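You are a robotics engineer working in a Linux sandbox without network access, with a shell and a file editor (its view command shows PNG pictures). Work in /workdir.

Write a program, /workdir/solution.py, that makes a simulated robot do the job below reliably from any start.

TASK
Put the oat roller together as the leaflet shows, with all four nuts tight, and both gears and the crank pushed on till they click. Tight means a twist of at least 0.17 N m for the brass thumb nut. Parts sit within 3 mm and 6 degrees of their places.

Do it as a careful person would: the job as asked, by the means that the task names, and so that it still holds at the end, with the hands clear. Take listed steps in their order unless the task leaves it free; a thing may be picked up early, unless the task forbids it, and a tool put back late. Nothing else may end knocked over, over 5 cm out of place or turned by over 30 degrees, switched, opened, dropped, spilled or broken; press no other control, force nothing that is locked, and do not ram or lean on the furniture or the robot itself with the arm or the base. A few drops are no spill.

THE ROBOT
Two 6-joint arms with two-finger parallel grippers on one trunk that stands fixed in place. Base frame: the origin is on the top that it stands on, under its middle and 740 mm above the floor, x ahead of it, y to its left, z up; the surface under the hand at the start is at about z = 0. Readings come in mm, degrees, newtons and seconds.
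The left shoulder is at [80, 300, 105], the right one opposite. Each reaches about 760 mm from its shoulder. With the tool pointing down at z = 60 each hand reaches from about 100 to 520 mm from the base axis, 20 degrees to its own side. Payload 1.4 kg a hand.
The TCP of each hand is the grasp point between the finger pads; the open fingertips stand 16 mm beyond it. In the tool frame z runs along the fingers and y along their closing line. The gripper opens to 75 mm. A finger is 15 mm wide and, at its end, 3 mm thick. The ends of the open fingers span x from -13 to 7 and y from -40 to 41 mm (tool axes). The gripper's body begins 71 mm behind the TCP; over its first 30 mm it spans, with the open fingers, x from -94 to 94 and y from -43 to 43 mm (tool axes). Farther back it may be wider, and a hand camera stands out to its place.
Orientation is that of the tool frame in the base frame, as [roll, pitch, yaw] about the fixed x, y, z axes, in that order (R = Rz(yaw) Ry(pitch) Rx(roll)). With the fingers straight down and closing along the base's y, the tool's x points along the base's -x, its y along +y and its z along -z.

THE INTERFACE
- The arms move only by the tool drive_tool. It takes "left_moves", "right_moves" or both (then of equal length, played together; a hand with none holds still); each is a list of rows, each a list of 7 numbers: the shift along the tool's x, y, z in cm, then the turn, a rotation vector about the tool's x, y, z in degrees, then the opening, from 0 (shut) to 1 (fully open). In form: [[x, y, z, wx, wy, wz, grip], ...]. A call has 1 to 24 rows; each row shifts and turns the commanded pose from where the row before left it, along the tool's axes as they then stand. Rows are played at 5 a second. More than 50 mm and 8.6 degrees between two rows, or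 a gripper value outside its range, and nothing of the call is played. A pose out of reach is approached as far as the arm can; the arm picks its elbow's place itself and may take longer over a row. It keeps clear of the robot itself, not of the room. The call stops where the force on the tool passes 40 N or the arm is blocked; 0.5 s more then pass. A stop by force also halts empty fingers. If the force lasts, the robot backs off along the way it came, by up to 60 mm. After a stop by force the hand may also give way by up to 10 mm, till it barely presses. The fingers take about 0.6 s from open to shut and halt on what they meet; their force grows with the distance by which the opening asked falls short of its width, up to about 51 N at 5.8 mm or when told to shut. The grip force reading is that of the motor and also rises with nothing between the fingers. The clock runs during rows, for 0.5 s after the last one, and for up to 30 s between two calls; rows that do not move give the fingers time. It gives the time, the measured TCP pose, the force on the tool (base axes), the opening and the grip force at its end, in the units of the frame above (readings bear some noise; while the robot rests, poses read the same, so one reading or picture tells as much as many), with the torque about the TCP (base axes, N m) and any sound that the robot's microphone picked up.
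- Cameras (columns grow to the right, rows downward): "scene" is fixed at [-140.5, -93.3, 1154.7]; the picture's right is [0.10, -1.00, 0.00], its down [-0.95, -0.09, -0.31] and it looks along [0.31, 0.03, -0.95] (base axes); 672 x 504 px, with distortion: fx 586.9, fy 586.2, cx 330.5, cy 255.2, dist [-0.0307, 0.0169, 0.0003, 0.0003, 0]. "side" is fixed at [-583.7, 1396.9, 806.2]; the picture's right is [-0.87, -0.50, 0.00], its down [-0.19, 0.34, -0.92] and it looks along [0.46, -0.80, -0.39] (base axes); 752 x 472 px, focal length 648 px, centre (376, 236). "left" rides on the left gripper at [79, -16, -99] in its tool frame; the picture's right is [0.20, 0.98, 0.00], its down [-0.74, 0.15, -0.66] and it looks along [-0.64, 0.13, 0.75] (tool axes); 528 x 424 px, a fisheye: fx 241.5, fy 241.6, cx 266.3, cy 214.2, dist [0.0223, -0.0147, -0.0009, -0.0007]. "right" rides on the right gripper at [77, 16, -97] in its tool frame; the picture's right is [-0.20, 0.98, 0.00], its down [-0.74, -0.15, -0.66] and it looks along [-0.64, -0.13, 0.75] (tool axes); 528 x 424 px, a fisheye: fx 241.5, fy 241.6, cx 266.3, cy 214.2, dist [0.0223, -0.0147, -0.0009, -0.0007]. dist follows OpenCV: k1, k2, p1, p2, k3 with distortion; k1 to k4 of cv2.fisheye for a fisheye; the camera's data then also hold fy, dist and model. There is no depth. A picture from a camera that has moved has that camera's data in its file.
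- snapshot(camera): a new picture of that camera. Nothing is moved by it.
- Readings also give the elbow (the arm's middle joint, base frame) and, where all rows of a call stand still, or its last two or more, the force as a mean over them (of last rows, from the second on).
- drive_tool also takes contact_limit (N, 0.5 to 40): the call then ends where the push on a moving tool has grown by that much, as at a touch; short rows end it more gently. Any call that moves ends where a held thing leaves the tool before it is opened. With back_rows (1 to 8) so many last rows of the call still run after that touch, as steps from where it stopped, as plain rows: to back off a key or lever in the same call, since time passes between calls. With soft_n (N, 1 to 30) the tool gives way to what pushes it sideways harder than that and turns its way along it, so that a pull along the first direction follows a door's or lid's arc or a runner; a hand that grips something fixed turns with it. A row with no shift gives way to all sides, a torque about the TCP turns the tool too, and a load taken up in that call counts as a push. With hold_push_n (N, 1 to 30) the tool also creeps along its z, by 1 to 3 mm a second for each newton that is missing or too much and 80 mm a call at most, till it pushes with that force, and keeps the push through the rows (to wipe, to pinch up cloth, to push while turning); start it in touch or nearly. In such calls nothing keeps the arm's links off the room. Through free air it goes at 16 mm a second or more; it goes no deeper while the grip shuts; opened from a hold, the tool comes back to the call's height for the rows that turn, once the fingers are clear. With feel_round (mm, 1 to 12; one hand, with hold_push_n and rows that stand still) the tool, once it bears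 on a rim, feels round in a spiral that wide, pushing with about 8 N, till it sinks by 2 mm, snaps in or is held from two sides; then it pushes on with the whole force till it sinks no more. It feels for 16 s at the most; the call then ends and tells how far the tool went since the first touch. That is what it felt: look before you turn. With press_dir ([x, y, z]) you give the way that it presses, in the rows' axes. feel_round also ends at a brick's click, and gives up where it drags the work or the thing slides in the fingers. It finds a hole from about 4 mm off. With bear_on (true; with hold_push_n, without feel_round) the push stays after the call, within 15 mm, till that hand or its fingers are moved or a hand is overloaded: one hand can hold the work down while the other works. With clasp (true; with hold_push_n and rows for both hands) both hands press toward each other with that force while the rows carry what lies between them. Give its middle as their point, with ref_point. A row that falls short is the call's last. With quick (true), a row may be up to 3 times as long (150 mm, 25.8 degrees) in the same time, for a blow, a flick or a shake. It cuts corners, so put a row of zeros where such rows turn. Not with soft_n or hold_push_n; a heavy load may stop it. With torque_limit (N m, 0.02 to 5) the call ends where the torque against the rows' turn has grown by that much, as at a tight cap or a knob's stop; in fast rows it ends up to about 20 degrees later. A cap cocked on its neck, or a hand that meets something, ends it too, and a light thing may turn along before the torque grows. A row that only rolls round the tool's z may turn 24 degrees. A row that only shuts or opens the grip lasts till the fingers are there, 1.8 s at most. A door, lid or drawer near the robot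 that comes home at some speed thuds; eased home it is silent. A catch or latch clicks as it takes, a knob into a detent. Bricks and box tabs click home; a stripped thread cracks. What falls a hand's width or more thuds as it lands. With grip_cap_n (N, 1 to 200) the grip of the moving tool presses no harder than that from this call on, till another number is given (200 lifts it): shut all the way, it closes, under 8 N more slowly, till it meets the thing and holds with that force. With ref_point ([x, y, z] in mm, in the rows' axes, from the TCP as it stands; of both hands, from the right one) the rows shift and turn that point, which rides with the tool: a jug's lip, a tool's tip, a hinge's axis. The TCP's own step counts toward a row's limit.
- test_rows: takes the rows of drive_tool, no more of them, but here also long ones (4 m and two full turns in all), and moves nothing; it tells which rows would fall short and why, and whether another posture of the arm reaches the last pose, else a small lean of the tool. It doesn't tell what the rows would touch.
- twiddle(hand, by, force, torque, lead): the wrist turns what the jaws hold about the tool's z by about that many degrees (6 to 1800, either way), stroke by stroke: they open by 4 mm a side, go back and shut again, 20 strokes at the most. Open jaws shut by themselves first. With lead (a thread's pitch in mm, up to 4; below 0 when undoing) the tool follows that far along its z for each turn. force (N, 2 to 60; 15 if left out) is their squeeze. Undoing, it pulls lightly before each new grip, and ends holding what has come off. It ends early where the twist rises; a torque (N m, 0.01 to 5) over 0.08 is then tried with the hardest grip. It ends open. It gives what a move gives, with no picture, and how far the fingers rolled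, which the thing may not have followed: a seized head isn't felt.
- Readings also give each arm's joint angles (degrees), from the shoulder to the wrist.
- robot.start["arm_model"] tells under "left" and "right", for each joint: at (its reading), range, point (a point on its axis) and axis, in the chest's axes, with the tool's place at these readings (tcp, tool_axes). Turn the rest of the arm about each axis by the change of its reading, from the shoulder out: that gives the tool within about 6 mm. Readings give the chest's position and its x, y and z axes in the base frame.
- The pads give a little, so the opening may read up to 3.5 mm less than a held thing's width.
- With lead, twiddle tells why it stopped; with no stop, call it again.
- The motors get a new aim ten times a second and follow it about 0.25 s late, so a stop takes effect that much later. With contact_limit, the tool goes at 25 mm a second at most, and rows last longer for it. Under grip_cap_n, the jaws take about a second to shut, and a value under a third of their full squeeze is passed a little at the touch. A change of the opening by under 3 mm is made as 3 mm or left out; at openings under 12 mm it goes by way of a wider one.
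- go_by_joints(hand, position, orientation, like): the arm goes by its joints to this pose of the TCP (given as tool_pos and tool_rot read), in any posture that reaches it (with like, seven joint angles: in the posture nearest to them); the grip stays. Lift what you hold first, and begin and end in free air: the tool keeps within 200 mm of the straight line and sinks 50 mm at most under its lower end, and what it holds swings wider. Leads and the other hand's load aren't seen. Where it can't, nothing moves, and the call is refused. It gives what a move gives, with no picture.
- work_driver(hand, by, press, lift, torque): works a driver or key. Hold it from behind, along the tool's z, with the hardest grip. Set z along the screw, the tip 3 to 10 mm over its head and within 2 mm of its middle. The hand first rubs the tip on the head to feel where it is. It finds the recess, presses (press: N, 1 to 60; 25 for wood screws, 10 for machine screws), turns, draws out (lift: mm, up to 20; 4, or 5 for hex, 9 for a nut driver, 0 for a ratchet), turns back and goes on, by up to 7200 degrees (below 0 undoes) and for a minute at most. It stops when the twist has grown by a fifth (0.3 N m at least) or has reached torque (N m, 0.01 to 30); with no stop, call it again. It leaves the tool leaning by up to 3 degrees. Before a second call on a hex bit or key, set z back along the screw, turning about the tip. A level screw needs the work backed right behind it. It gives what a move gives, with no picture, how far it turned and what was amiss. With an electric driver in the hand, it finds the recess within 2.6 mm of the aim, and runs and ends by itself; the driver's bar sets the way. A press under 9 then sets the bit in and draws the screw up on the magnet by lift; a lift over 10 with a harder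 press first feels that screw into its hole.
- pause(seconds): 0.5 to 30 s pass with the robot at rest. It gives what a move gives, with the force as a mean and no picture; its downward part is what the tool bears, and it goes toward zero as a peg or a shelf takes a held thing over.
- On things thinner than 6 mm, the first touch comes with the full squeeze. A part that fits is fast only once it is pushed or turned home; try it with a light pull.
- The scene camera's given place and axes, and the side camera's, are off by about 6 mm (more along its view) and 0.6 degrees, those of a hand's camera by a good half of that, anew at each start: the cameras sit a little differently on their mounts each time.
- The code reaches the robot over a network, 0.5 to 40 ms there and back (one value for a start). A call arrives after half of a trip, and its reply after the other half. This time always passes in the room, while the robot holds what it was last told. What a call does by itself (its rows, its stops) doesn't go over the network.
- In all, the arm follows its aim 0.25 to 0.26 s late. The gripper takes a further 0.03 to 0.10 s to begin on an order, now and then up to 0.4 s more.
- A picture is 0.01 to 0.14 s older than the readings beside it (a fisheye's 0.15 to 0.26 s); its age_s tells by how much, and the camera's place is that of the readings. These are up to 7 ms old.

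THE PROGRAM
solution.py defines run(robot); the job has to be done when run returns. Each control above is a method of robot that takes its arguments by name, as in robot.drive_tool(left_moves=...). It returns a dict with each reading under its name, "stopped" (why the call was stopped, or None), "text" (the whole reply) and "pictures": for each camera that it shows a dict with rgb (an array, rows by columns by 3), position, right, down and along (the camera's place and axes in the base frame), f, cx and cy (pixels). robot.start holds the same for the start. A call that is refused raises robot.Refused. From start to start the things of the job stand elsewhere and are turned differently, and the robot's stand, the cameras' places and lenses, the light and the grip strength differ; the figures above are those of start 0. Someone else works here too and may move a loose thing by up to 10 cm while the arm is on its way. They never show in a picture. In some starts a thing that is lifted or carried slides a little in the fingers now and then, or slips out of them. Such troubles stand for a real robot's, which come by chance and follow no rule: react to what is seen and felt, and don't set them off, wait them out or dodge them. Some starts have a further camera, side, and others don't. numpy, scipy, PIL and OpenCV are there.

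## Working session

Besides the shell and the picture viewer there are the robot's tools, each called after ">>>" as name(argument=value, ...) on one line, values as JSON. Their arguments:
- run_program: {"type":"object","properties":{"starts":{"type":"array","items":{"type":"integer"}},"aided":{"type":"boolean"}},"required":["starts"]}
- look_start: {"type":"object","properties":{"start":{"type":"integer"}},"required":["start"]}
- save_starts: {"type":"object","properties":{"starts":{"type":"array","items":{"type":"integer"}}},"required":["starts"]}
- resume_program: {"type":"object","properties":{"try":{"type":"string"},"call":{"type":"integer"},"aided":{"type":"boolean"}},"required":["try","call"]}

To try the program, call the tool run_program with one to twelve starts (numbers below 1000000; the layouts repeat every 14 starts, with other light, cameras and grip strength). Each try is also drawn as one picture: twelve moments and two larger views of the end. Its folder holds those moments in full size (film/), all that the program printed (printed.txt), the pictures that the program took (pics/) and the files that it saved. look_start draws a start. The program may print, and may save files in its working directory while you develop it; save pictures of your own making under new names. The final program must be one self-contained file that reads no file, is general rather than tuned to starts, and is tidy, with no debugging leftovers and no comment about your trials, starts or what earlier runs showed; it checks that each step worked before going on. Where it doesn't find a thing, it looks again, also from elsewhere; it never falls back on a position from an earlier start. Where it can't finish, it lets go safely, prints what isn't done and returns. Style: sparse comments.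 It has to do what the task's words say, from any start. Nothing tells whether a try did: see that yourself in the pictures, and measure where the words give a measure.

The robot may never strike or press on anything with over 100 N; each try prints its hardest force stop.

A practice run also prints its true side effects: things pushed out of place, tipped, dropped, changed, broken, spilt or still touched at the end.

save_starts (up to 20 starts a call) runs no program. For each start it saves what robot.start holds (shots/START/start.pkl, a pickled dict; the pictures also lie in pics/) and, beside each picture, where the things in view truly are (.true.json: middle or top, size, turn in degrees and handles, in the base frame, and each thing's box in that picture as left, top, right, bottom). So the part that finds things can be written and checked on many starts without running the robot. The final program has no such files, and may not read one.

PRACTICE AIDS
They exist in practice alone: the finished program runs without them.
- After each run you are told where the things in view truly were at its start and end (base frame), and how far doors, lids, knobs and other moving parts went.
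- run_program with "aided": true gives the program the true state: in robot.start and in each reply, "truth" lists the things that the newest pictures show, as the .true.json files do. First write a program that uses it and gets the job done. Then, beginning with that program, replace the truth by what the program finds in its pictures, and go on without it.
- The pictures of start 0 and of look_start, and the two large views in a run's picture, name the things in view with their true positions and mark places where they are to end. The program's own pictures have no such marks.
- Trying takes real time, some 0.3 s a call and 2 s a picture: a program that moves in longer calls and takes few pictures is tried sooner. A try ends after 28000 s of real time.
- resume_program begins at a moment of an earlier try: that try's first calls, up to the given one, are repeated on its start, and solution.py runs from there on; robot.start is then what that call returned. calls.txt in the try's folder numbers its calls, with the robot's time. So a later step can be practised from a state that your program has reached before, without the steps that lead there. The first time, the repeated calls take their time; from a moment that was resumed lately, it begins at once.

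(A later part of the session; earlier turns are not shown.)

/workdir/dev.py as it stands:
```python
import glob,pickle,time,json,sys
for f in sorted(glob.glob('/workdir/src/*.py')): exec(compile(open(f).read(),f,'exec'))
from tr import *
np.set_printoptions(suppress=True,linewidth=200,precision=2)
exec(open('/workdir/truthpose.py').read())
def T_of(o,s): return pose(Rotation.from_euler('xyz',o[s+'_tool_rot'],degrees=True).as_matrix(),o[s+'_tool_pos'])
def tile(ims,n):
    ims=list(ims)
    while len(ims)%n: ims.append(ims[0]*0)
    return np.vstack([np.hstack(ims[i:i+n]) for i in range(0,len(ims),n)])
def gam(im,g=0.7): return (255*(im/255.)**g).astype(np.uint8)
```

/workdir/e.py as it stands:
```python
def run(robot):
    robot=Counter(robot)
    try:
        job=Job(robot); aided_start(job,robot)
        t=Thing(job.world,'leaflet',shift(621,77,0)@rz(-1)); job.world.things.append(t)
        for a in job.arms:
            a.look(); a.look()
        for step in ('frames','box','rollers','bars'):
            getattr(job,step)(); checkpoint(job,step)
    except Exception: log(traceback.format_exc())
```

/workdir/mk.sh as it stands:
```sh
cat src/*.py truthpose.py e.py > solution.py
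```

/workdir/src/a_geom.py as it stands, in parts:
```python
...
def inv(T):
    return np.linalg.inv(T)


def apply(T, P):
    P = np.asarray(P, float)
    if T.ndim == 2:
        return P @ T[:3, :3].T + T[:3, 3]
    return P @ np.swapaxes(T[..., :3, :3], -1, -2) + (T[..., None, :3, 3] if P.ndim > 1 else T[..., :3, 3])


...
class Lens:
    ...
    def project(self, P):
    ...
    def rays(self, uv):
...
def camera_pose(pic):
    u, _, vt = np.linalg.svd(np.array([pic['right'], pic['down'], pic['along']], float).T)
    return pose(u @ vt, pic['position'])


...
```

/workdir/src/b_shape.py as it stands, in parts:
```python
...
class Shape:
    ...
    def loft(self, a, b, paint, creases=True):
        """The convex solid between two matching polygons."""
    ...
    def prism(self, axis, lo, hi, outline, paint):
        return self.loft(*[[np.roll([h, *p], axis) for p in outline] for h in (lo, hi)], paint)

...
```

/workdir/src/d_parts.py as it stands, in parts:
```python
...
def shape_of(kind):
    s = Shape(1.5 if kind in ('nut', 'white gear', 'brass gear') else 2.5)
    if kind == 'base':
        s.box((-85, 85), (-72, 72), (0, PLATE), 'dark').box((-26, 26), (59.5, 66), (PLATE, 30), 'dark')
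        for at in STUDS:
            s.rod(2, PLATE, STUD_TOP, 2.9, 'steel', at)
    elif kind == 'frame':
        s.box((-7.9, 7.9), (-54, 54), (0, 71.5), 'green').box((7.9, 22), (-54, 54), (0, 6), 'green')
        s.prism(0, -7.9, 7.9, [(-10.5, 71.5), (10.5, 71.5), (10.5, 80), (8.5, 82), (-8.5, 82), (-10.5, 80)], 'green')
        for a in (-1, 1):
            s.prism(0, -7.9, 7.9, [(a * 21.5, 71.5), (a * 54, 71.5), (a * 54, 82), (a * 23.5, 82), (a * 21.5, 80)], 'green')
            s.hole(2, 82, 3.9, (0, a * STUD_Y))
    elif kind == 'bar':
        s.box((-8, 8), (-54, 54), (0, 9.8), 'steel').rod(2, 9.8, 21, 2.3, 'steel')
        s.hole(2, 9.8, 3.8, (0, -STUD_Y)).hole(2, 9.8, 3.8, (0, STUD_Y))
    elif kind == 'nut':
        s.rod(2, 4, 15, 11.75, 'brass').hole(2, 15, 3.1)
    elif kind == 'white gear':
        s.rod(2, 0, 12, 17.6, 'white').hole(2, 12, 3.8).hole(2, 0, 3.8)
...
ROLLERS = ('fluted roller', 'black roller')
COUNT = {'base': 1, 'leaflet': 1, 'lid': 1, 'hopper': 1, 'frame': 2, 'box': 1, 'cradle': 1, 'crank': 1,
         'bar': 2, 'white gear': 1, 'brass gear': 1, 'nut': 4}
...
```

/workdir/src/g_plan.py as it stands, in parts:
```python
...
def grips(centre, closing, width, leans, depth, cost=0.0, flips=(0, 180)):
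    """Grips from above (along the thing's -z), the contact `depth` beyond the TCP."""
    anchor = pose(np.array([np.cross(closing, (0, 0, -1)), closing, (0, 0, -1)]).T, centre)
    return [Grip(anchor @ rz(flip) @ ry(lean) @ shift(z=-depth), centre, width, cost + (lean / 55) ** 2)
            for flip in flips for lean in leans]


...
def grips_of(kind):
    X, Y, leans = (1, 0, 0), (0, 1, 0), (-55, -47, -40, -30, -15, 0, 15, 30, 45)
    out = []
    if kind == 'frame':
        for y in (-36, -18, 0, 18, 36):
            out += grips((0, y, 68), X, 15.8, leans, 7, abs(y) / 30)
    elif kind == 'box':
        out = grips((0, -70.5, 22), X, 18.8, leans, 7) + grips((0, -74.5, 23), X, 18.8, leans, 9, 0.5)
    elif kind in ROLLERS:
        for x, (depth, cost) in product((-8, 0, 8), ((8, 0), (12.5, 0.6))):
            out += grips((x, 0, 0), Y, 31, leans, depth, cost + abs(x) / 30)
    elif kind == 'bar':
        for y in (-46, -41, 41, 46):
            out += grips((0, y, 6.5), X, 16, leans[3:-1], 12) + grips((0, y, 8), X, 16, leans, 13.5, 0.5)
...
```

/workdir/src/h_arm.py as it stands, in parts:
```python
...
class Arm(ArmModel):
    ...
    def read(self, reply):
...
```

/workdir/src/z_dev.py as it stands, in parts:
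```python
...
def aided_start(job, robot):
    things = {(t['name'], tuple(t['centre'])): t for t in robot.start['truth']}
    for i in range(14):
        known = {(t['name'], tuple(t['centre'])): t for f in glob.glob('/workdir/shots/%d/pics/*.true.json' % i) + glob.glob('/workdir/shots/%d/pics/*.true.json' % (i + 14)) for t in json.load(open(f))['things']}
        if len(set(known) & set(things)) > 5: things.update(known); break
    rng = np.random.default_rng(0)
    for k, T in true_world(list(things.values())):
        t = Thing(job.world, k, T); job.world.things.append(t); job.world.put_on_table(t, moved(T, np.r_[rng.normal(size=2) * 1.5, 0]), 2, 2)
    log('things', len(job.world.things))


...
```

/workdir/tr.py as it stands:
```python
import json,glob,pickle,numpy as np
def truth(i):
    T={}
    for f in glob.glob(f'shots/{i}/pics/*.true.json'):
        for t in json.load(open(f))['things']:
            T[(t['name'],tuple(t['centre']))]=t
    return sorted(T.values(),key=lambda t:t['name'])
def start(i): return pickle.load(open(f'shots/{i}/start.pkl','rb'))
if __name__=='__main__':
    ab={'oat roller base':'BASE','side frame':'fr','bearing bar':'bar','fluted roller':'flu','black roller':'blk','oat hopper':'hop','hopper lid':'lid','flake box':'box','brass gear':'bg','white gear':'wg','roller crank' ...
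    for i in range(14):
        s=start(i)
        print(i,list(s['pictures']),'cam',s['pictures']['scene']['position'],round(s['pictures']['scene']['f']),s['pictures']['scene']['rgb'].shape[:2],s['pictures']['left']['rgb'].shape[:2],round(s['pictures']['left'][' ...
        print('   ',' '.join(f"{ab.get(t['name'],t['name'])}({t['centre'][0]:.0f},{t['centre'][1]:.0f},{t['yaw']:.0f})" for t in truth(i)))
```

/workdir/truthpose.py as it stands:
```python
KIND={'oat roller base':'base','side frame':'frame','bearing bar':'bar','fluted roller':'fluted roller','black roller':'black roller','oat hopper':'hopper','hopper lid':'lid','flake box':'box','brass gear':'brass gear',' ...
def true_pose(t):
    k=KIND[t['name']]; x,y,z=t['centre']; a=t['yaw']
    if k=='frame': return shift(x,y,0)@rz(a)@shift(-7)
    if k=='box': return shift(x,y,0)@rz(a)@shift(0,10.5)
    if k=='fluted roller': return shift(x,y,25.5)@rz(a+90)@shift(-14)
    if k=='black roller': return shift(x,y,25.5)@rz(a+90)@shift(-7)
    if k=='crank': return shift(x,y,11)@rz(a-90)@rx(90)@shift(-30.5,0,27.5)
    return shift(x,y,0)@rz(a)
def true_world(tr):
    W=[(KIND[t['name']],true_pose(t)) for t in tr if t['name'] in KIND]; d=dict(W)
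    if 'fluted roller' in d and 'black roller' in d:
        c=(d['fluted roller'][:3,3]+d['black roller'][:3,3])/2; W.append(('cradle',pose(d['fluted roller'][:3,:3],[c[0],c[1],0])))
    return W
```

View /workdir/runs/009_start4/film.png

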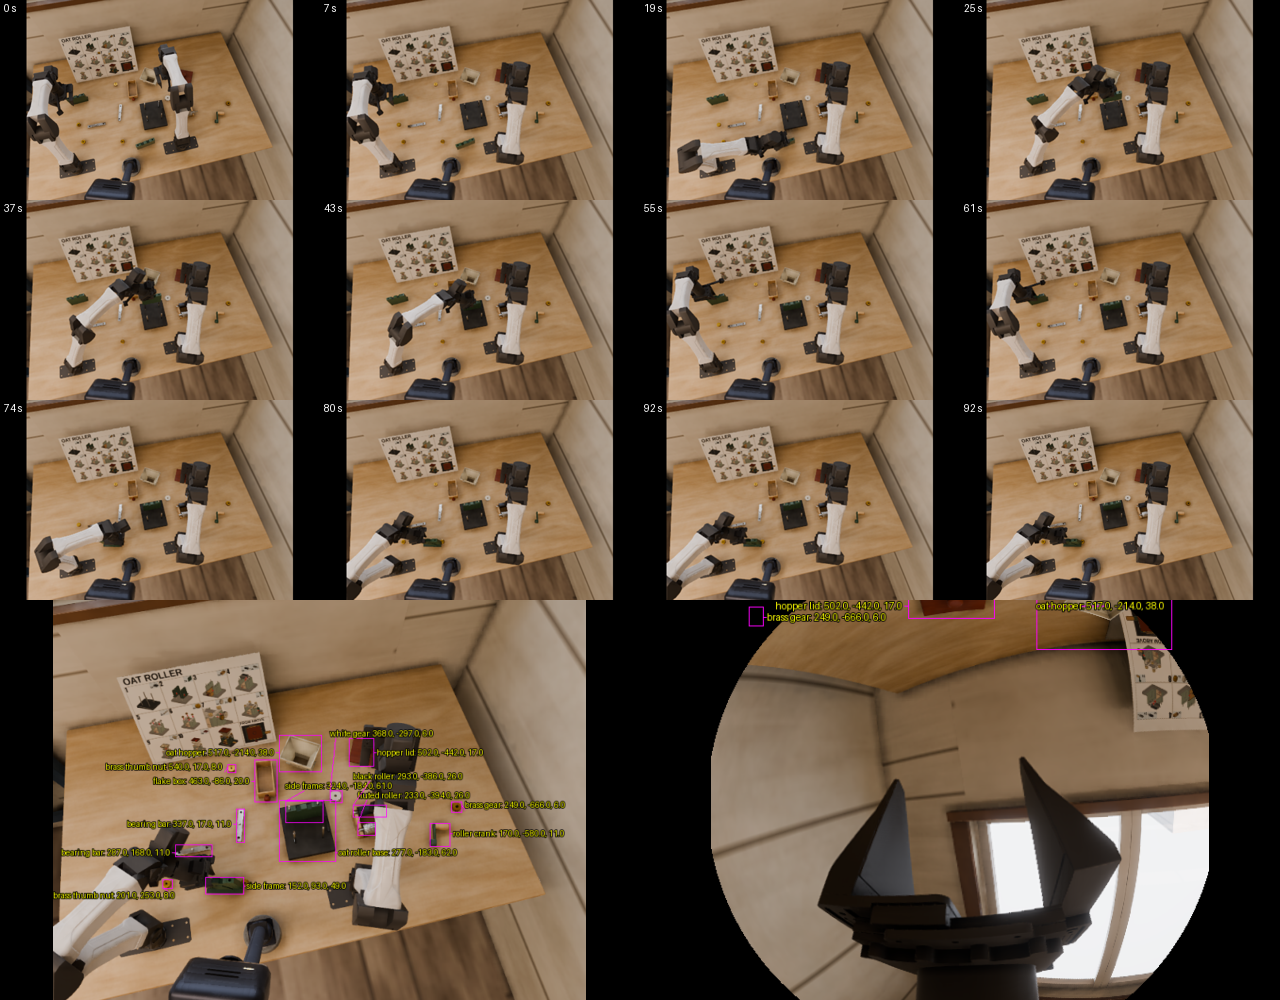

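View /workdir/runs/009_start4/ov/53.jpg

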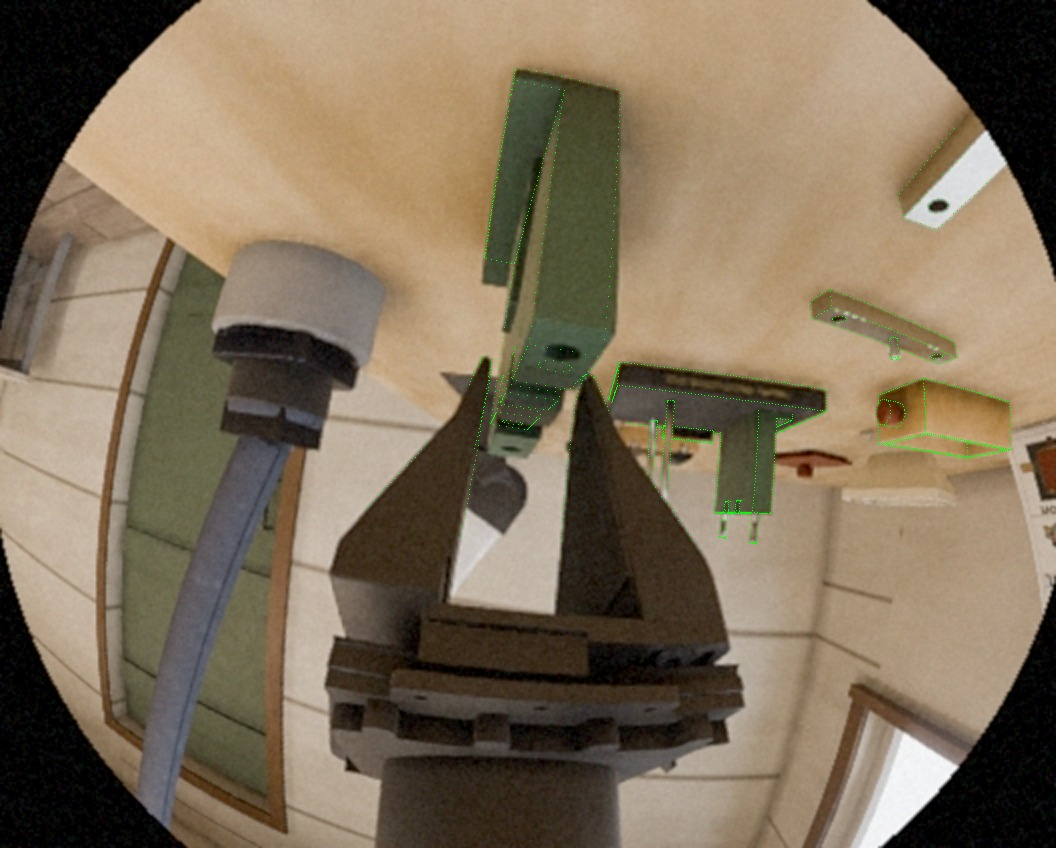

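```bash
cd /workdir; ls runs/009_start4/film runs/009_start4/pics | head -70; tail -30 runs/009_start4/printed.txt; tail -12 runs/009_start4/calls.txt | cut -c1-400
```

```text
runs/009_start4/film:
00_0s.png
01_7s.png
02_19s.png
03_25s.png
04_37s.png
05_43s.png
06_55s.png
07_61s.png
08_74s.png
09_80s.png
10_92s.png
11_92s.png

runs/009_start4/pics:
000_left.json
000_left.png
000_right.json
000_right.png
000_scene.json
000_scene.png
000_side.json
000_side.png
001_left.json
001_left.png
002_left.json
002_left.png
003_right.json
003_right.png
004_right.json
004_right.png
008_left.json
008_left.png
011_left.json
011_left.png
018_left.json
018_left.png
021_left.json
021_left.png
023_left.json
023_left.png
037_left.json
037_left.png
041_left.json
041_left.png
044_left.json
044_left.png
052_left.json
052_left.png
056_left.json
056_left.png
061_left.json
061_left.png
064_left.json
064_left.png
066_left.json
066_left.png
49 77.0 s snapshot
50 80.3 s drive_tool
51 80.3 s snapshot
52 82.5 s drive_tool
53 82.5 s snapshot
54 84.6 s drive_tool
55 85.7 s drive_tool
56 86.8 s drive_tool
57 87.9 s drive_tool
58 89.0 s drive_tool
59 90.3 s drive_tool
60 92.5 s drive_tool
```

```bash
cd /workdir; python3 -c "
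import cv2,numpy as np
a=[cv2.imread('runs/009_start4/film/'+f) for f in ('09_80s.png','10_92s.png','11_92s.png')]
print(a[0].shape)
h,w=a[0].shape[:2]
cv2.imwrite('v/a.png',np.hstack([cv2.resize(x[int(h*.55):int(h*.9),int(w*.15):int(w*.5)],None,fx=2.2,fy=2.2,interpolation=cv2.INTER_CUBIC) for x in a]))
"
```

```text
(400, 640, 3)
```

View /workdir/v/a.png

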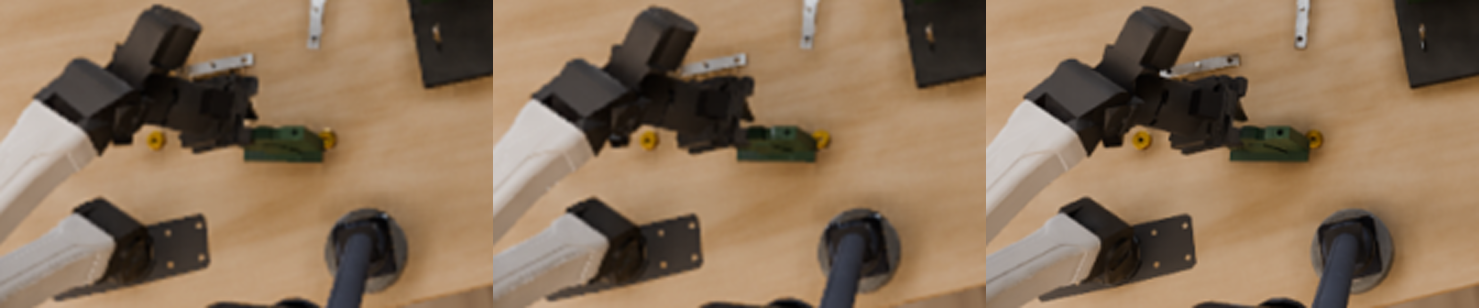

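```bash
cd /workdir
python3 - <<'E'
import re
p='src/d_parts.py'; s=open(p).read()
s=s.replace("""        for a in (-1, 1):
            s.prism(0, -7.9, 7.9, [(a * 21.5""","""        s.loft(*[[(x, -46, 6), (x, 46, 6), (x, 3, 58), (x, -3, 58)] for x in (7.9, 10.6)], 'green', False)
        for a in (-1, 1):
            s.prism(0, -7.9, 7.9, [(a * 21.5""")
open(p,'w').write(s)
p='src/g_plan.py'; s=open(p).read()
s=s.replace("""        for y in (-36, -18, 0, 18, 36):
            out += grips((0, y, 68), X, 15.8, leans, 7, abs(y) / 30)""","""        for y, z in ((-38, 68), (-26, 66), (0, 71), (26, 66), (38, 68)):
            out += grips((0, y, z), X, 15.8, leans, 7.5, abs(y) / 30)""")
open(p,'w').write(s)
p='src/z_dev.py'; s=open(p).read()
s=s.replace("""    rng = np.random.default_rng(0)
    for k, T in true_world""","""    if os.path.exists('/workdir/more/%d.json' % i): things.update({(t['name'], tuple(t['centre'])): t for t in json.load(open('/workdir/more/%d.json' % i))})
    rng = np.random.default_rng(0)
    for k, T in true_world""")
open(p,'w').write(s)
E
python3 - <<'E'
exec(open('dev.py').read())
from collections import Counter as C
for i in range(14):
    t={(x['name'],tuple(x['centre'])):x for j in (i,i+14) for x in truth(j)}
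    c=C(KIND[k[0]] for k in t if k[0] in KIND)
    print(i,len(t),{k:n-c[k] for k,n in list(COUNT.items())+[(r,1) for r in ROLLERS] if k not in('leaflet','cradle') and n!=c[k]})
for t in truth(4): print(t['name'],t['centre'],t.get('size'),t['yaw'])
print(len(grips_of('frame')))
E
```

```text
0 16 {'nut': 1}
1 16 {'nut': 1}
2 16 {'nut': 1}
3 16 {'nut': 1}
4 16 {'nut': 1}
5 16 {'nut': 1}
6 16 {'nut': 1}
7 16 {'nut': 1}
8 16 {'nut': 1}
9 16 {'nut': 1}
10 16 {'nut': 1}
11 16 {'nut': 1}
12 16 {'nut': 1}
13 16 {'nut': 1}
bearing bar [287.0, 168.0, 11.0] [16.0, 108.0, 21.0] -1.0
bearing bar [337.0, 17.0, 11.0] [16.0, 108.0, 21.0] -103.0
black roller [293.0, -386.0, 26.0] [31.0, 31.0, 106.0] -180.0
brass gear [249.0, -666.0, 6.0] [27.0, 27.0, 12.0] -7.0
brass thumb nut [201.0, 253.0, 8.0] [24.0, 24.0, 15.0] -12.0
brass thumb nut [540.0, 17.0, 8.0] [24.0, 24.0, 15.0] 107.0
brass thumb nut [312.0, 274.0, 8.0] [24.0, 24.0, 15.0] -173.0
flake box [463.0, -86.0, 20.0] [58.0, 138.0, 40.0] -94.0
fluted roller [233.0, -394.0, 26.0] [31.0, 31.0, 120.0] -180.0
hopper lid [502.0, -442.0, 17.0] [112.0, 96.0, 33.0] 65.0
oat hopper [517.0, -214.0, 38.0] [108.0, 92.0, 76.0] 57.0
oat roller base [277.0, -183.0, 62.0] [170.0, 144.0, 124.0] 179.0
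roller crank [170.0, -580.0, 11.0] [77.0, 22.0, 61.0] -16.0
side frame [112.0, -100.0, 41.0] [30.0, 108.0, 82.0] 9.0
side frame [475.0, 261.0, 41.0] [30.0, 108.0, 82.0] 5.0
white gear [368.0, -297.0, 6.0] [35.0, 35.0, 12.0] 129.0
86
```

```bash
cd /workdir; python3 - <<'E'
exec(open('dev.py').read())
st=start(4); pic=st['pictures']['scene']; L=Lens(pic); C=camera_pose(pic)
im=pic['rgb'][...,::-1].copy()
for t in truth(4):
    if 'nut' in t['name']:
        uv=L.project(apply(inv(C),np.array(t['centre']))); print(t['centre'],uv)
cv2.imwrite('v/a.png',cv2.resize(im,None,fx=1.6,fy=1.6,interpolation=cv2.INTER_CUBIC)); print(im.shape)
E
```

```text
[201.0, 253.0, 8.0] [144.58 359.5 ]
[540.0, 17.0, 8.0] [227.   214.03]
[312.0, 274.0, 8.0] [132.86 316.07]
(504, 672, 3)
```

View /workdir/v/a.png

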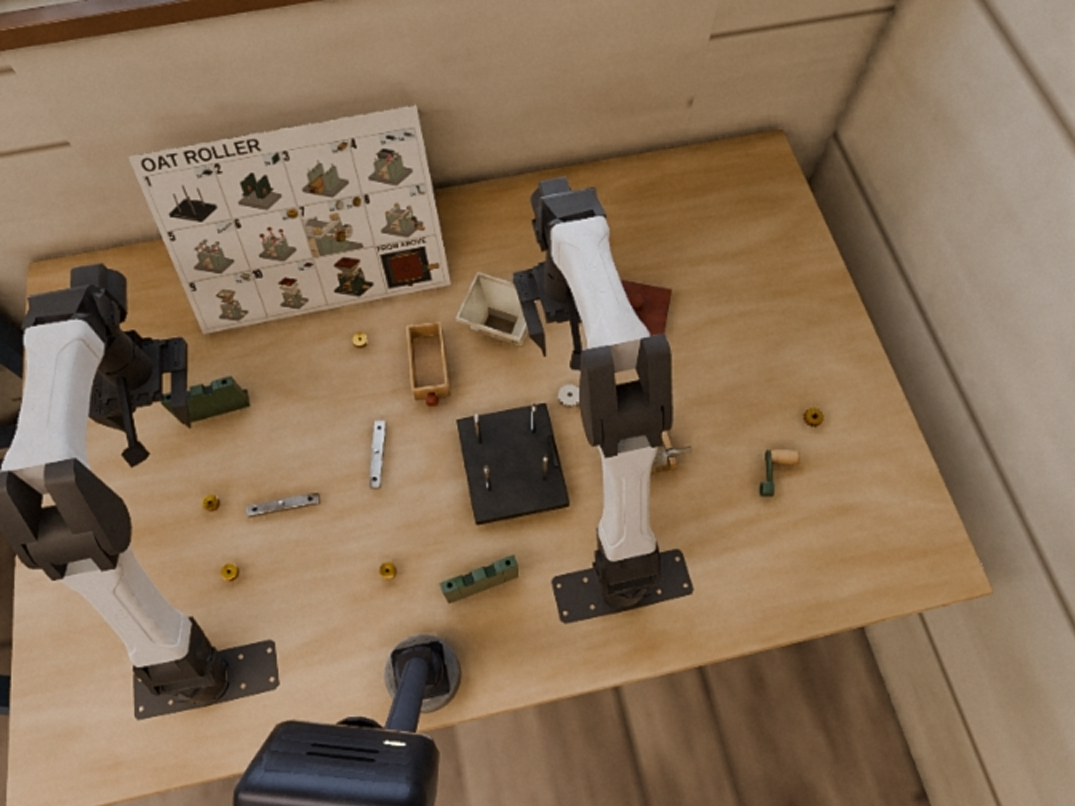

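```bash
cd /workdir; mkdir -p more; python3 - <<'E'
exec(open('dev.py').read())
st=start(4); pic=st['pictures']['scene']; L=Lens(pic); C=camera_pose(pic)
def bp(u,v):
    d=C[:3,:3]@L.rays(np.array([u,v])/1.6-0.2); return C[:3,3]+d*(10-C[2,3])/d[2]
e=np.mean([np.array(t)-bp(*uv)[:2] for t,uv in (((201,253),(230,572)),((312,274),(211,503)),((540,17),(360,340)))],0)
p=bp(388,571)[:2]+e; print(e,p)
json.dump([dict(name='brass thumb nut',centre=[round(p[0]),round(p[1]),8],yaw=0)],open('more/4.json','w'))
E
sh mk.sh
```

```text
[-4.96 -2.64] [154.53  27.85]
```

>>> run_program(starts=[4], aided=true)

```text
start 4: the program ran to its end; ended at 330 s after 199 calls; force stops 0; side effects: none; picture: runs/010_start4/film.png
truly, at the start (base frame, mm): oat roller base middle [277.0, -183.0, 62.0], turned 179.0 degrees; side frame middle [112.0, -100.0, 41.0], turned 9.0 degrees; bearing bar middle [287.0, 168.0, 11.0], turned -1.0 degrees; side frame middle [475.0, 261.0, 41.0], turned 5.0 degrees; bearing bar middle [337.0, 17.0, 11.0], turned -103.0 degrees; fluted roller middle [233.0, -394.0, 26.0], turned -180.0 degrees; black roller middle [293.0, -386.0, 26.0], turned -180.0 degrees; oat hopper middle [517.0, -214.0, 38.0], turned 57.0 degrees; hopper lid middle [502.0, -442.0, 17.0], turned 65.0 degrees; flake box middle [463.0, -86.0, 20.0], turned -94.0 degrees; brass gear middle [249.0, -666.0, 6.0], turned -7.0 degrees; white gear middle [368.0, -297.0, 6.0], turned 129.0 degrees; roller crank middle [170.0, -580.0, 11.0], turned -16.0 degrees; brass thumb nut middle [201.0, 253.0, 8.0], turned -12.0 degrees; brass thumb nut middle [540.0, 17.0, 8.0], turned 107.0 degrees; brass thumb nut middle [312.0, 274.0, 8.0], turned -173.0 degrees
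truly, at the end (base frame, mm): oat roller base middle [277.0, -183.0, 62.0], turned 179.0 degrees; side frame middle [324.0, -183.0, 61.0], turned 0.0 degrees; bearing bar middle [237.0, -183.0, 120.0], turned -1.0 degrees; side frame middle [231.0, -181.0, 61.0], turned 179.0 degrees; bearing bar middle [315.0, -183.0, 116.0], turned -1.0 degrees; fluted roller middle [263.0, -166.0, 96.0], turned 89.0 degrees; black roller middle [270.0, -197.0, 96.0], turned 89.0 degrees; oat hopper middle [517.0, -214.0, 38.0], turned 57.0 degrees; hopper lid middle [502.0, -442.0, 17.0], turned 65.0 degrees; flake box middle [278.0, -171.0, 40.0], turned 179.0 degrees; brass gear middle [249.0, -666.0, 6.0], turned -7.0 degrees; white gear middle [368.0, -297.0, 6.0], turned 129.0 degrees; roller crank middle [170.0, -580.0, 11.0], turned -16.0 degrees; brass thumb nut middle [201.0, 253.0, 8.0], turned -12.0 degrees; brass thumb nut middle [540.0, 17.0, 8.0], turned 107.0 degrees; brass thumb nut middle [312.0, 274.0, 8.0], turned -173.0 degrees
```

```bash
cd /workdir; grep -v "  look" runs/010_start4/log.txt | cut -c1-260
```

```text
0 0 things 18
4 6 PICK frame left [ 106. -101.    0.] tool z [ 0.13 -0.81 -0.57] x [-0.09  0.57 -0.82] centre [ 0.  0. 71.] cost 1.0 (np.float64(0.8275008572469573), np.int64(0), 6)
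15 25 settle [-0.55 -0.29 -0.1 ]
16 26 closed 15.9 for 15.8 rel [ 0.1 -0.1  0.  -0.  -0.6  0.2]
18 31 in hand [-0.1  0.1  0.2  0.1 -0.1  0.2] 0.8334483734992644 F [ 0.39 -1.89 -4.2 ] [0.   0.03 0.  ]
18 31 CARRY frame 0.33416536145468656 tool z [-0.01 -0.82 -0.58]
20 40 in hand [-0.2  0.2  0.2  0.2 -0.1  0.2] 0.8723683392191685 F [-2.47  2.44 -4.69] [0.04 0.04 0.03]
24 47 settle [-0.18 -0.23 -0.27]
25 51 bite (0, 0) left 100.4 of 106.0 F [ 0.16 -0.12  0.31] [0.02 0.04 0.01] off [  0.1   0.1  -0.2  -0.4  -0.2 100.4]
26 59 down F [ 0.47  0.4  -0.48] [0.16 0.06 0.  ] off [-0.1 -0.1 -0.3 -1.5  0.7  1. ]
29 64 SEATED frame 0.5902482630776561 [ 0.  -0.2  0.5  0.3 -0.4  0. ]
29 65 relay frame [8, 15] 504
29 65 PICK frame left [469. 261.  -0.] tool z [ 0.04 -0.5  -0.87] x [ 0.07 -0.86  0.5 ] centre [ 0.  0. 71.] cost 0.29752066115702475 (np.float64(1.6373581531668837), np.int64(0), 6)
40 83 settle [ 0.39 -0.44 -0.62]
41 84 closed 15.9 for 15.8 rel [-0.1  0.2 -0.  -0.2  0.8  1. ]
43 88 in hand [-0.7  0.4 -0.1  0.5 -0.1  1.2] 0.7430155495710624 F [ 0.17 -0.02 -4.33] [-0.02  0.01 -0.01]
43 88 CARRY frame 0.5080580825659271 tool z [ 0.42  0.28 -0.86]
46 106 in hand [-0.7  0.6 -0.1  0.6 -0.2  1.3] 0.764986644695501 F [ 0.18 -0.2  -2.35] [-0.02  0.    0.01]
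50 117 PICK frame right [424. 115.   0.] tool z [ 0.53  0.36 -0.77] x [-0.63 -0.43 -0.64] centre [  0. -26.  66.] cost 1.3955922865013775 (np.float64(0.4906623072515147), np.int64(0), 6)
58 133 settle [ 0.17 -0.51  0.6 ]
59 135 closed 15.9 for 15.8 rel [ 0.1 -0.   0.1 -0.3 -0.5 -0.6]
61 140 in hand [ 0.1 -0.  -0.3 -1.2  0.  -0.2] 0.9136155496652135 F [-2.32 -3.19 -4.6 ] [ 0.06 -0.08  0.01]
61 140 CARRY frame 0.9691665792580626 tool z [ 0.01  0.64 -0.76]
63 156 in hand [ 0.  -0.1 -0.3 -1.3 -0.  -0. ] 0.8570812873740395 F [ 0.32  0.29 -3.22] [ 0.12 -0.04  0.  ]
68 172 settle [-0.23  0.24 -0.18]
69 178 bite (0, 0) left 102.4 of 106.0 F [0.75 0.41 1.55] [ 0.03  0.02 -0.02] off [  0.3  -0.1   0.1   0.1   0.3 102.4]
70 189 down F [ 0.91 -1.5   8.52] [-0.41  0.24  0.07] off [-0.2  0.2  0.1 -1.  -0.4  0.8]
73 194 SEATED frame 0.8547186084221186 [ 0.   0.1  0.2  0.4 -0.8  0.2]
73 194 CHECKPOINT frames call 73
73 194 PICK box left [472. -86.  -0.] tool z [ 0.64 -0.05 -0.77] x [-0.76  0.06 -0.64] centre [  0.  -74.5  23. ] cost 1.0289256198347108 (np.float64(0.8591173623609645), np.int64(0), 6)
83 208 settle [ 0.06 -0.3  -0.21]
84 210 closed 18.7 for 18.8 rel [-0.1  0.  -0.3  0.1 -0.3  0.2]
86 212 in hand [ 0.2  0.7 -0.3  0.1 -0.  -1. ] 0.8408888139855198 F [-0.29  0.17 -1.8 ] [-0.06  0.05 -0.03]
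86 212 CARRY box 0.2984879429055577 tool z [-0.02 -0.63 -0.78]
88 219 in hand [ 0.2 -0.5 -0.2  0.9  0.  -1.2] 0.7280640608503218 F [-0.51 -0.06  0.35] [ 0.07 -0.04  0.02]
96 229 settle [ 0.64 -0.09  0.12]
97 231 bite (0, 0) left 78.1 of 82.0 F [ 0.03 -0.39  0.47] [ 0.08 -0.01 -0.02] off [-0.1 -0.  -0.   0.4 -0.7 78.1]
98 235 down F [-0.33  0.96 -0.06] [0.02 0.04 0.02] off [-0.1 -0.1 -0.   0.8  0.1 -0.5]
101 238 SEATED box 0.7030521596783412 [-0.  -0.1  0.  -0.9 -0.9 -0. ]
101 238 CHECKPOINT box call 101
101 239 PICK fluted roller right [ 232. -381.   25.] tool z [ 0.  0. -1.] x [ 0. -1. -0.] centre [0. 0. 0.] cost 0.0 (np.float64(0.7061234360977708), np.int64(0), 6)
109 250 settle [ 0.01  0.04 -0.29]
110 251 closed 30.2 for 31 rel [ 0.2  0.1 -0.1 -0.1  0.   0.3]
112 254 in hand [0.  0.2 0.1 0.4 0.1 0.4] 0.8930309544375745 F [ 0.03 -0.08 -4.99] [ 0.02 -0.04  0.03]
112 254 CARRY fluted roller 1.003346048041122 tool z [ 0.    0.34 -0.94]
114 263 in hand [0.  0.4 0.2 0.2 0.2 0.6] 0.9429085657416859 F [ 0.18 -0.24 -2.86] [ 0.01 -0.02 -0.03]
118 269 settle [0.31 0.12 0.21]
119 272 bite (0, 0) left 16.6 of 21 F [-2.2  -0.25  0.18] [-0.01  0.01  0.04] off [-0.1 -0.   0.1  0.7 -5.8 15.5]
120 275 down F [ 1.93 -0.72  4.46] [-0.09 -0.02  0.01] off [-0.7 -0.1  0.1  1.8 -2.   0.5]
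123 280 SEATED fluted roller 0.8799786792695834 [-0.7  0.2 -0.2  1.2 -1.1  0.2]
123 281 PICK black roller right [ 292. -381.   25.] tool z [-0.17  0.26 -0.95] x [-0.04 -0.97 -0.25] centre [0. 0. 0.] cost 0.07438016528925619 (np.float64(1.2353778816156697), np.int64(35), 6)
129 291 settle [-0.08  0.25  0.43]
130 293 closed 30.4 for 31 rel [ 0.   0.   0.  -0.3  0.2 -0.3]
132 296 in hand [-0.1 -0.4 -0.3 -0.8  0.1 -0. ] 0.7616450391081809 F [-0.15 -0.31 -5.11] [ 0.   -0.01  0.  ]
132 296 CARRY black roller 1.4386921857040353 tool z [ 0.28  0.83 -0.48]
134 304 in hand [-0.1 -0.5 -0.3 -1.   0.1  0.1] 0.6670653498527623 F [ 0.95 -0.57 -2.88] [-0.03  0.03  0.03]
142 315 settle [ 0.71 -0.04  0.35]
143 317 bite (0, 0) left 17.5 of 21 F [ 0.6  -0.73  1.13] [-0.01  0.03  0.  ] off [ -0.2   0.   -0.1  -0.6 -13.8  10.8]
144 320 down F [-1.08 -1.25 -0.31] [-0.07 -0.02  0.06] off [-0.8  0.1 -0.1 -0.  -1.9 -0.6]
147 326 SEATED black roller 0.6203515209295329 [-0.8  0.1 -0.9  1.  -0.9 -0.2]
147 326 CHECKPOINT rollers call 147
147 332 PICK bar right [337.  18.  -0.] tool z [ 0.25 -0.06 -0.97] x [-0.94  0.22 -0.26] centre [ 0. 46.  8.] cost 0.5743801652892562 (np.float64(0.9131805280495422), np.int64(0), 6)
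156 346 settle [-0.4  -0.23  0.47]
157 348 closed 14.8 for 16 rel [ 0.1 -0.  -0.2  0.2 -0.3 -0.5]
159 351 in hand [-0.1  2.   0.2 -1.2  0.  -0.3] 0.704086680116861 F [-0.62 -0.24 -1.71] [ 0.01 -0.02  0.  ]
159 351 CARRY bar 1.4051046564355176 tool z [ 0.    0.23 -0.97]
161 361 in hand [-0.1  1.2 -0.  -1.6 -0.   0.4] 0.7186787114072943 F [1.5  1.1  0.11] [0.01 0.04 0.02]
169 371 settle [-0.1   0.6   0.09]
170 374 bite (0, 0) left 19.4 of 24.0 F [2.1  1.18 0.71] [0.   0.07 0.07] off [-0.  -0.1 -0.1 -0.7 -0.6 19.4]
171 377 down F [1.8  1.45 7.88] [-0.07  0.04 -0.01] off [-0.  -0.2 -0.2 -0.7 -1.1  1.1]
174 382 SEATED bar 0.7499682933195002 [-0.  -0.1  0.5  0.3  0.8  0. ]
174 383 PICK bar left [287. 169.   0.] tool z [-0.01 -0.5  -0.87] x [ 0.02  0.87 -0.5 ] centre [  0. -41.   8.] cost 0.7975206611570247 (np.float64(1.1828571705326505), np.int64(1), 6)
181 400 settle [-0.43 -0.33  0.54]
182 401 closed 14.8 for 16 rel [ 0.1 -0.2 -0.1 -0.5 -0.4 -0.3]
184 405 in hand [ 0.1 -0.4  0.1 -0.2  0.  -0.3] 0.7174263462013443 F [ 0.19 -0.63 -1.91] [ 0.04 -0.01  0.03]
184 405 CARRY bar 1.1016735772604223 tool z [-0.01 -0.51 -0.86]
186 413 in hand [ 0.2 -0.2  0.1 -0.2 -0.  -0.5] 0.8996999449863297 F [-0.19 -0.89  0.62] [0.05 0.06 0.02]
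194 426 settle [0.12 0.38 0.25]
195 430 bite (0, 0) left 19.7 of 24.0 F [ 0.21 -0.27  0.28] [0.02 0.   0.03] off [-0.   0.1 -0.1 -0.6 -0.1 19.7]
196 434 down F [-0.63  3.1  13.14] [-0.15 -0.15  0.03] off [-1.2 -0.2 -0.2 -1.3 -1.5  9. ]
199 439 SEATED bar 0.3933675090141704 [-0.1 -0.  -0.1 -0.5 -0.9  0.2]
199 439 CHECKPOINT bars call 199
```

View /workdir/runs/010_start4/film.png

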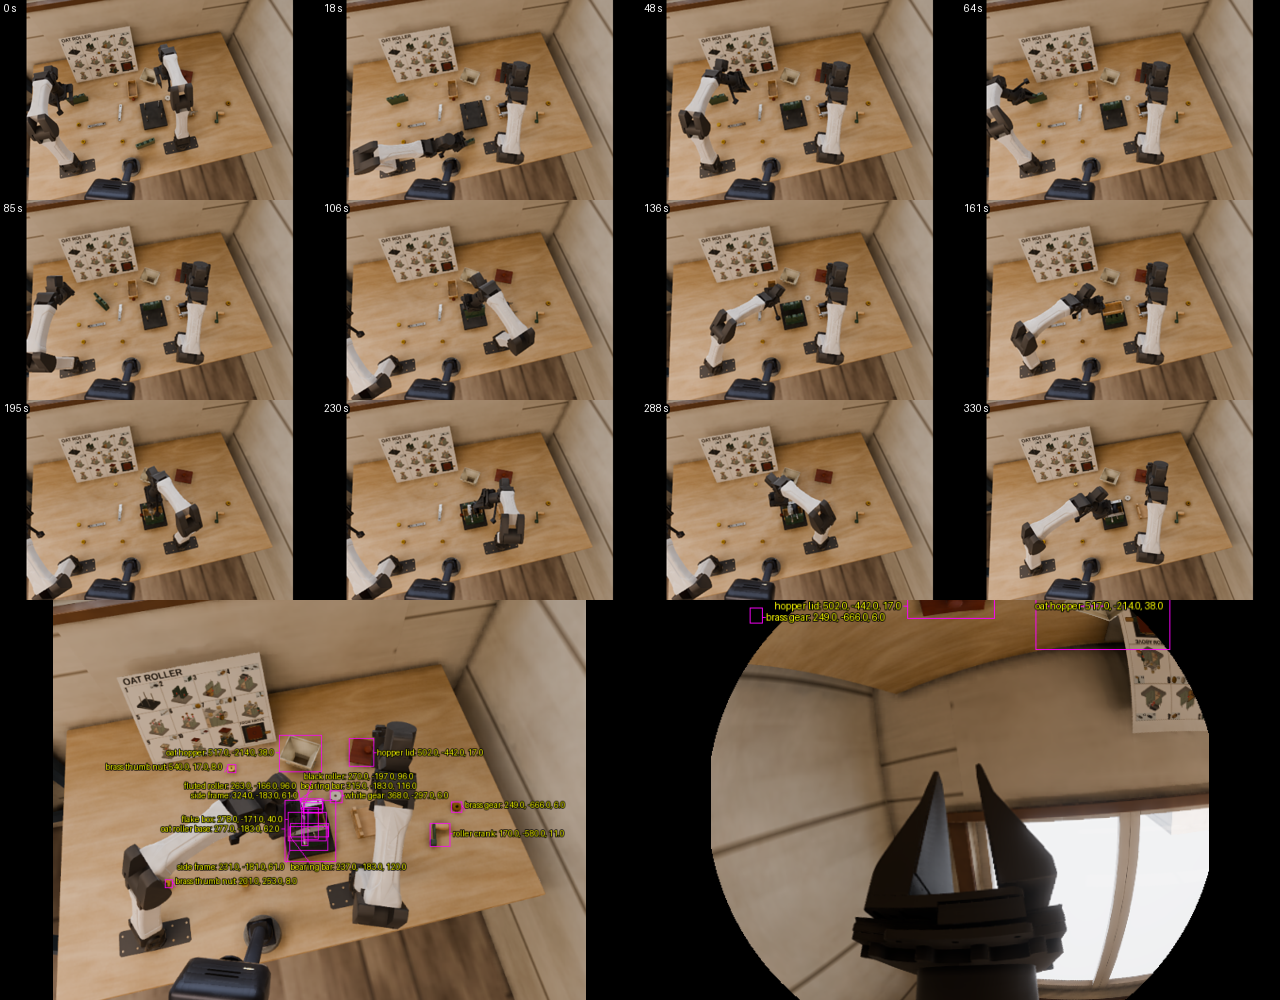

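```bash
cd /workdir; grep "  look" runs/010_start4/log.txt | tail -14| cut -c1-200; python3 -c "
import cv2,numpy as np
a=[cv2.imread('runs/010_start4/ov/%d.jpg'%f)[100:560,250:830] for f in (161,174,186,199)]
cv2.imwrite('v/a.png',cv2.resize(np.vstack([np.hstack(a[:2]),np.hstack(a[2:])]),None,fx=1.25,fy=1.25,interpolation=cv2.INTER_CUBIC))
"
```

```text
136 308   look right pic136 [0.3 0.1] bas62 fra86 bar88 fra75 bar83 flu87 bla72 hop79 lid87 box64 whi80 cra79
147 326   look right pic147 [0.7 0.3] bas64 fra83 bar88 fra82 bar94 flu89 bla59 hop78 lid96 box66 whi69 nut81 cra69 F62
149 340   look right pic149 [1.3 0.2] bas83 fra78 bar75 flu76 hop73 box73 whi76 F97
151 342   look right pic151 [0.9 0.1] bas88 fra76 bar74 hop73 box65 whi87 F97
159 350   look right pic159 [0.2 0. ] bas89 fra81 bar68 hop71 box66 whi85
161 361   look right pic161 [0.6 0.2] bas49 fra71 bar100 fra85 bar69 flu79 bla72 hop83 box57 nut98 nut90
163 364   look right pic163 [0.6 0.2] bas77 fra74 fra88 bar68 flu82 bla73 hop86 box69 nut96 nut85
174 381   look right pic174 [0.4 0.2] bas73 fra99 fra86 bar74 flu84 bla75 hop86 box46 nut96 nut93 F98
177 395   look left pic177 [1.3 0.2] bar72 nut90 nut60 nut89 nut61 F89
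179 397   look left pic179 [0.4 0.1] bar70 nut83 nut58 nut84 nut65 F93
184 405   look left pic184 [0.4 0.2] bar70 nut90 nut63 nut85 nut65
186 413   look left pic186 [0.2 0.1] bas70 fra79 bar88 fra66 bar37 flu84 bla76 hop70 box63 cra63
188 416   look left pic188 [0.6 0.1] bas66 fra78 bar89 fra67 bar34 flu88 bla75 hop68 box66 cra67
199 439   look left pic199 [0.3 0.1] bas59 fra75 bar39 fra60 bar38 flu88 bla71 hop66 box64 cra59 F90
```

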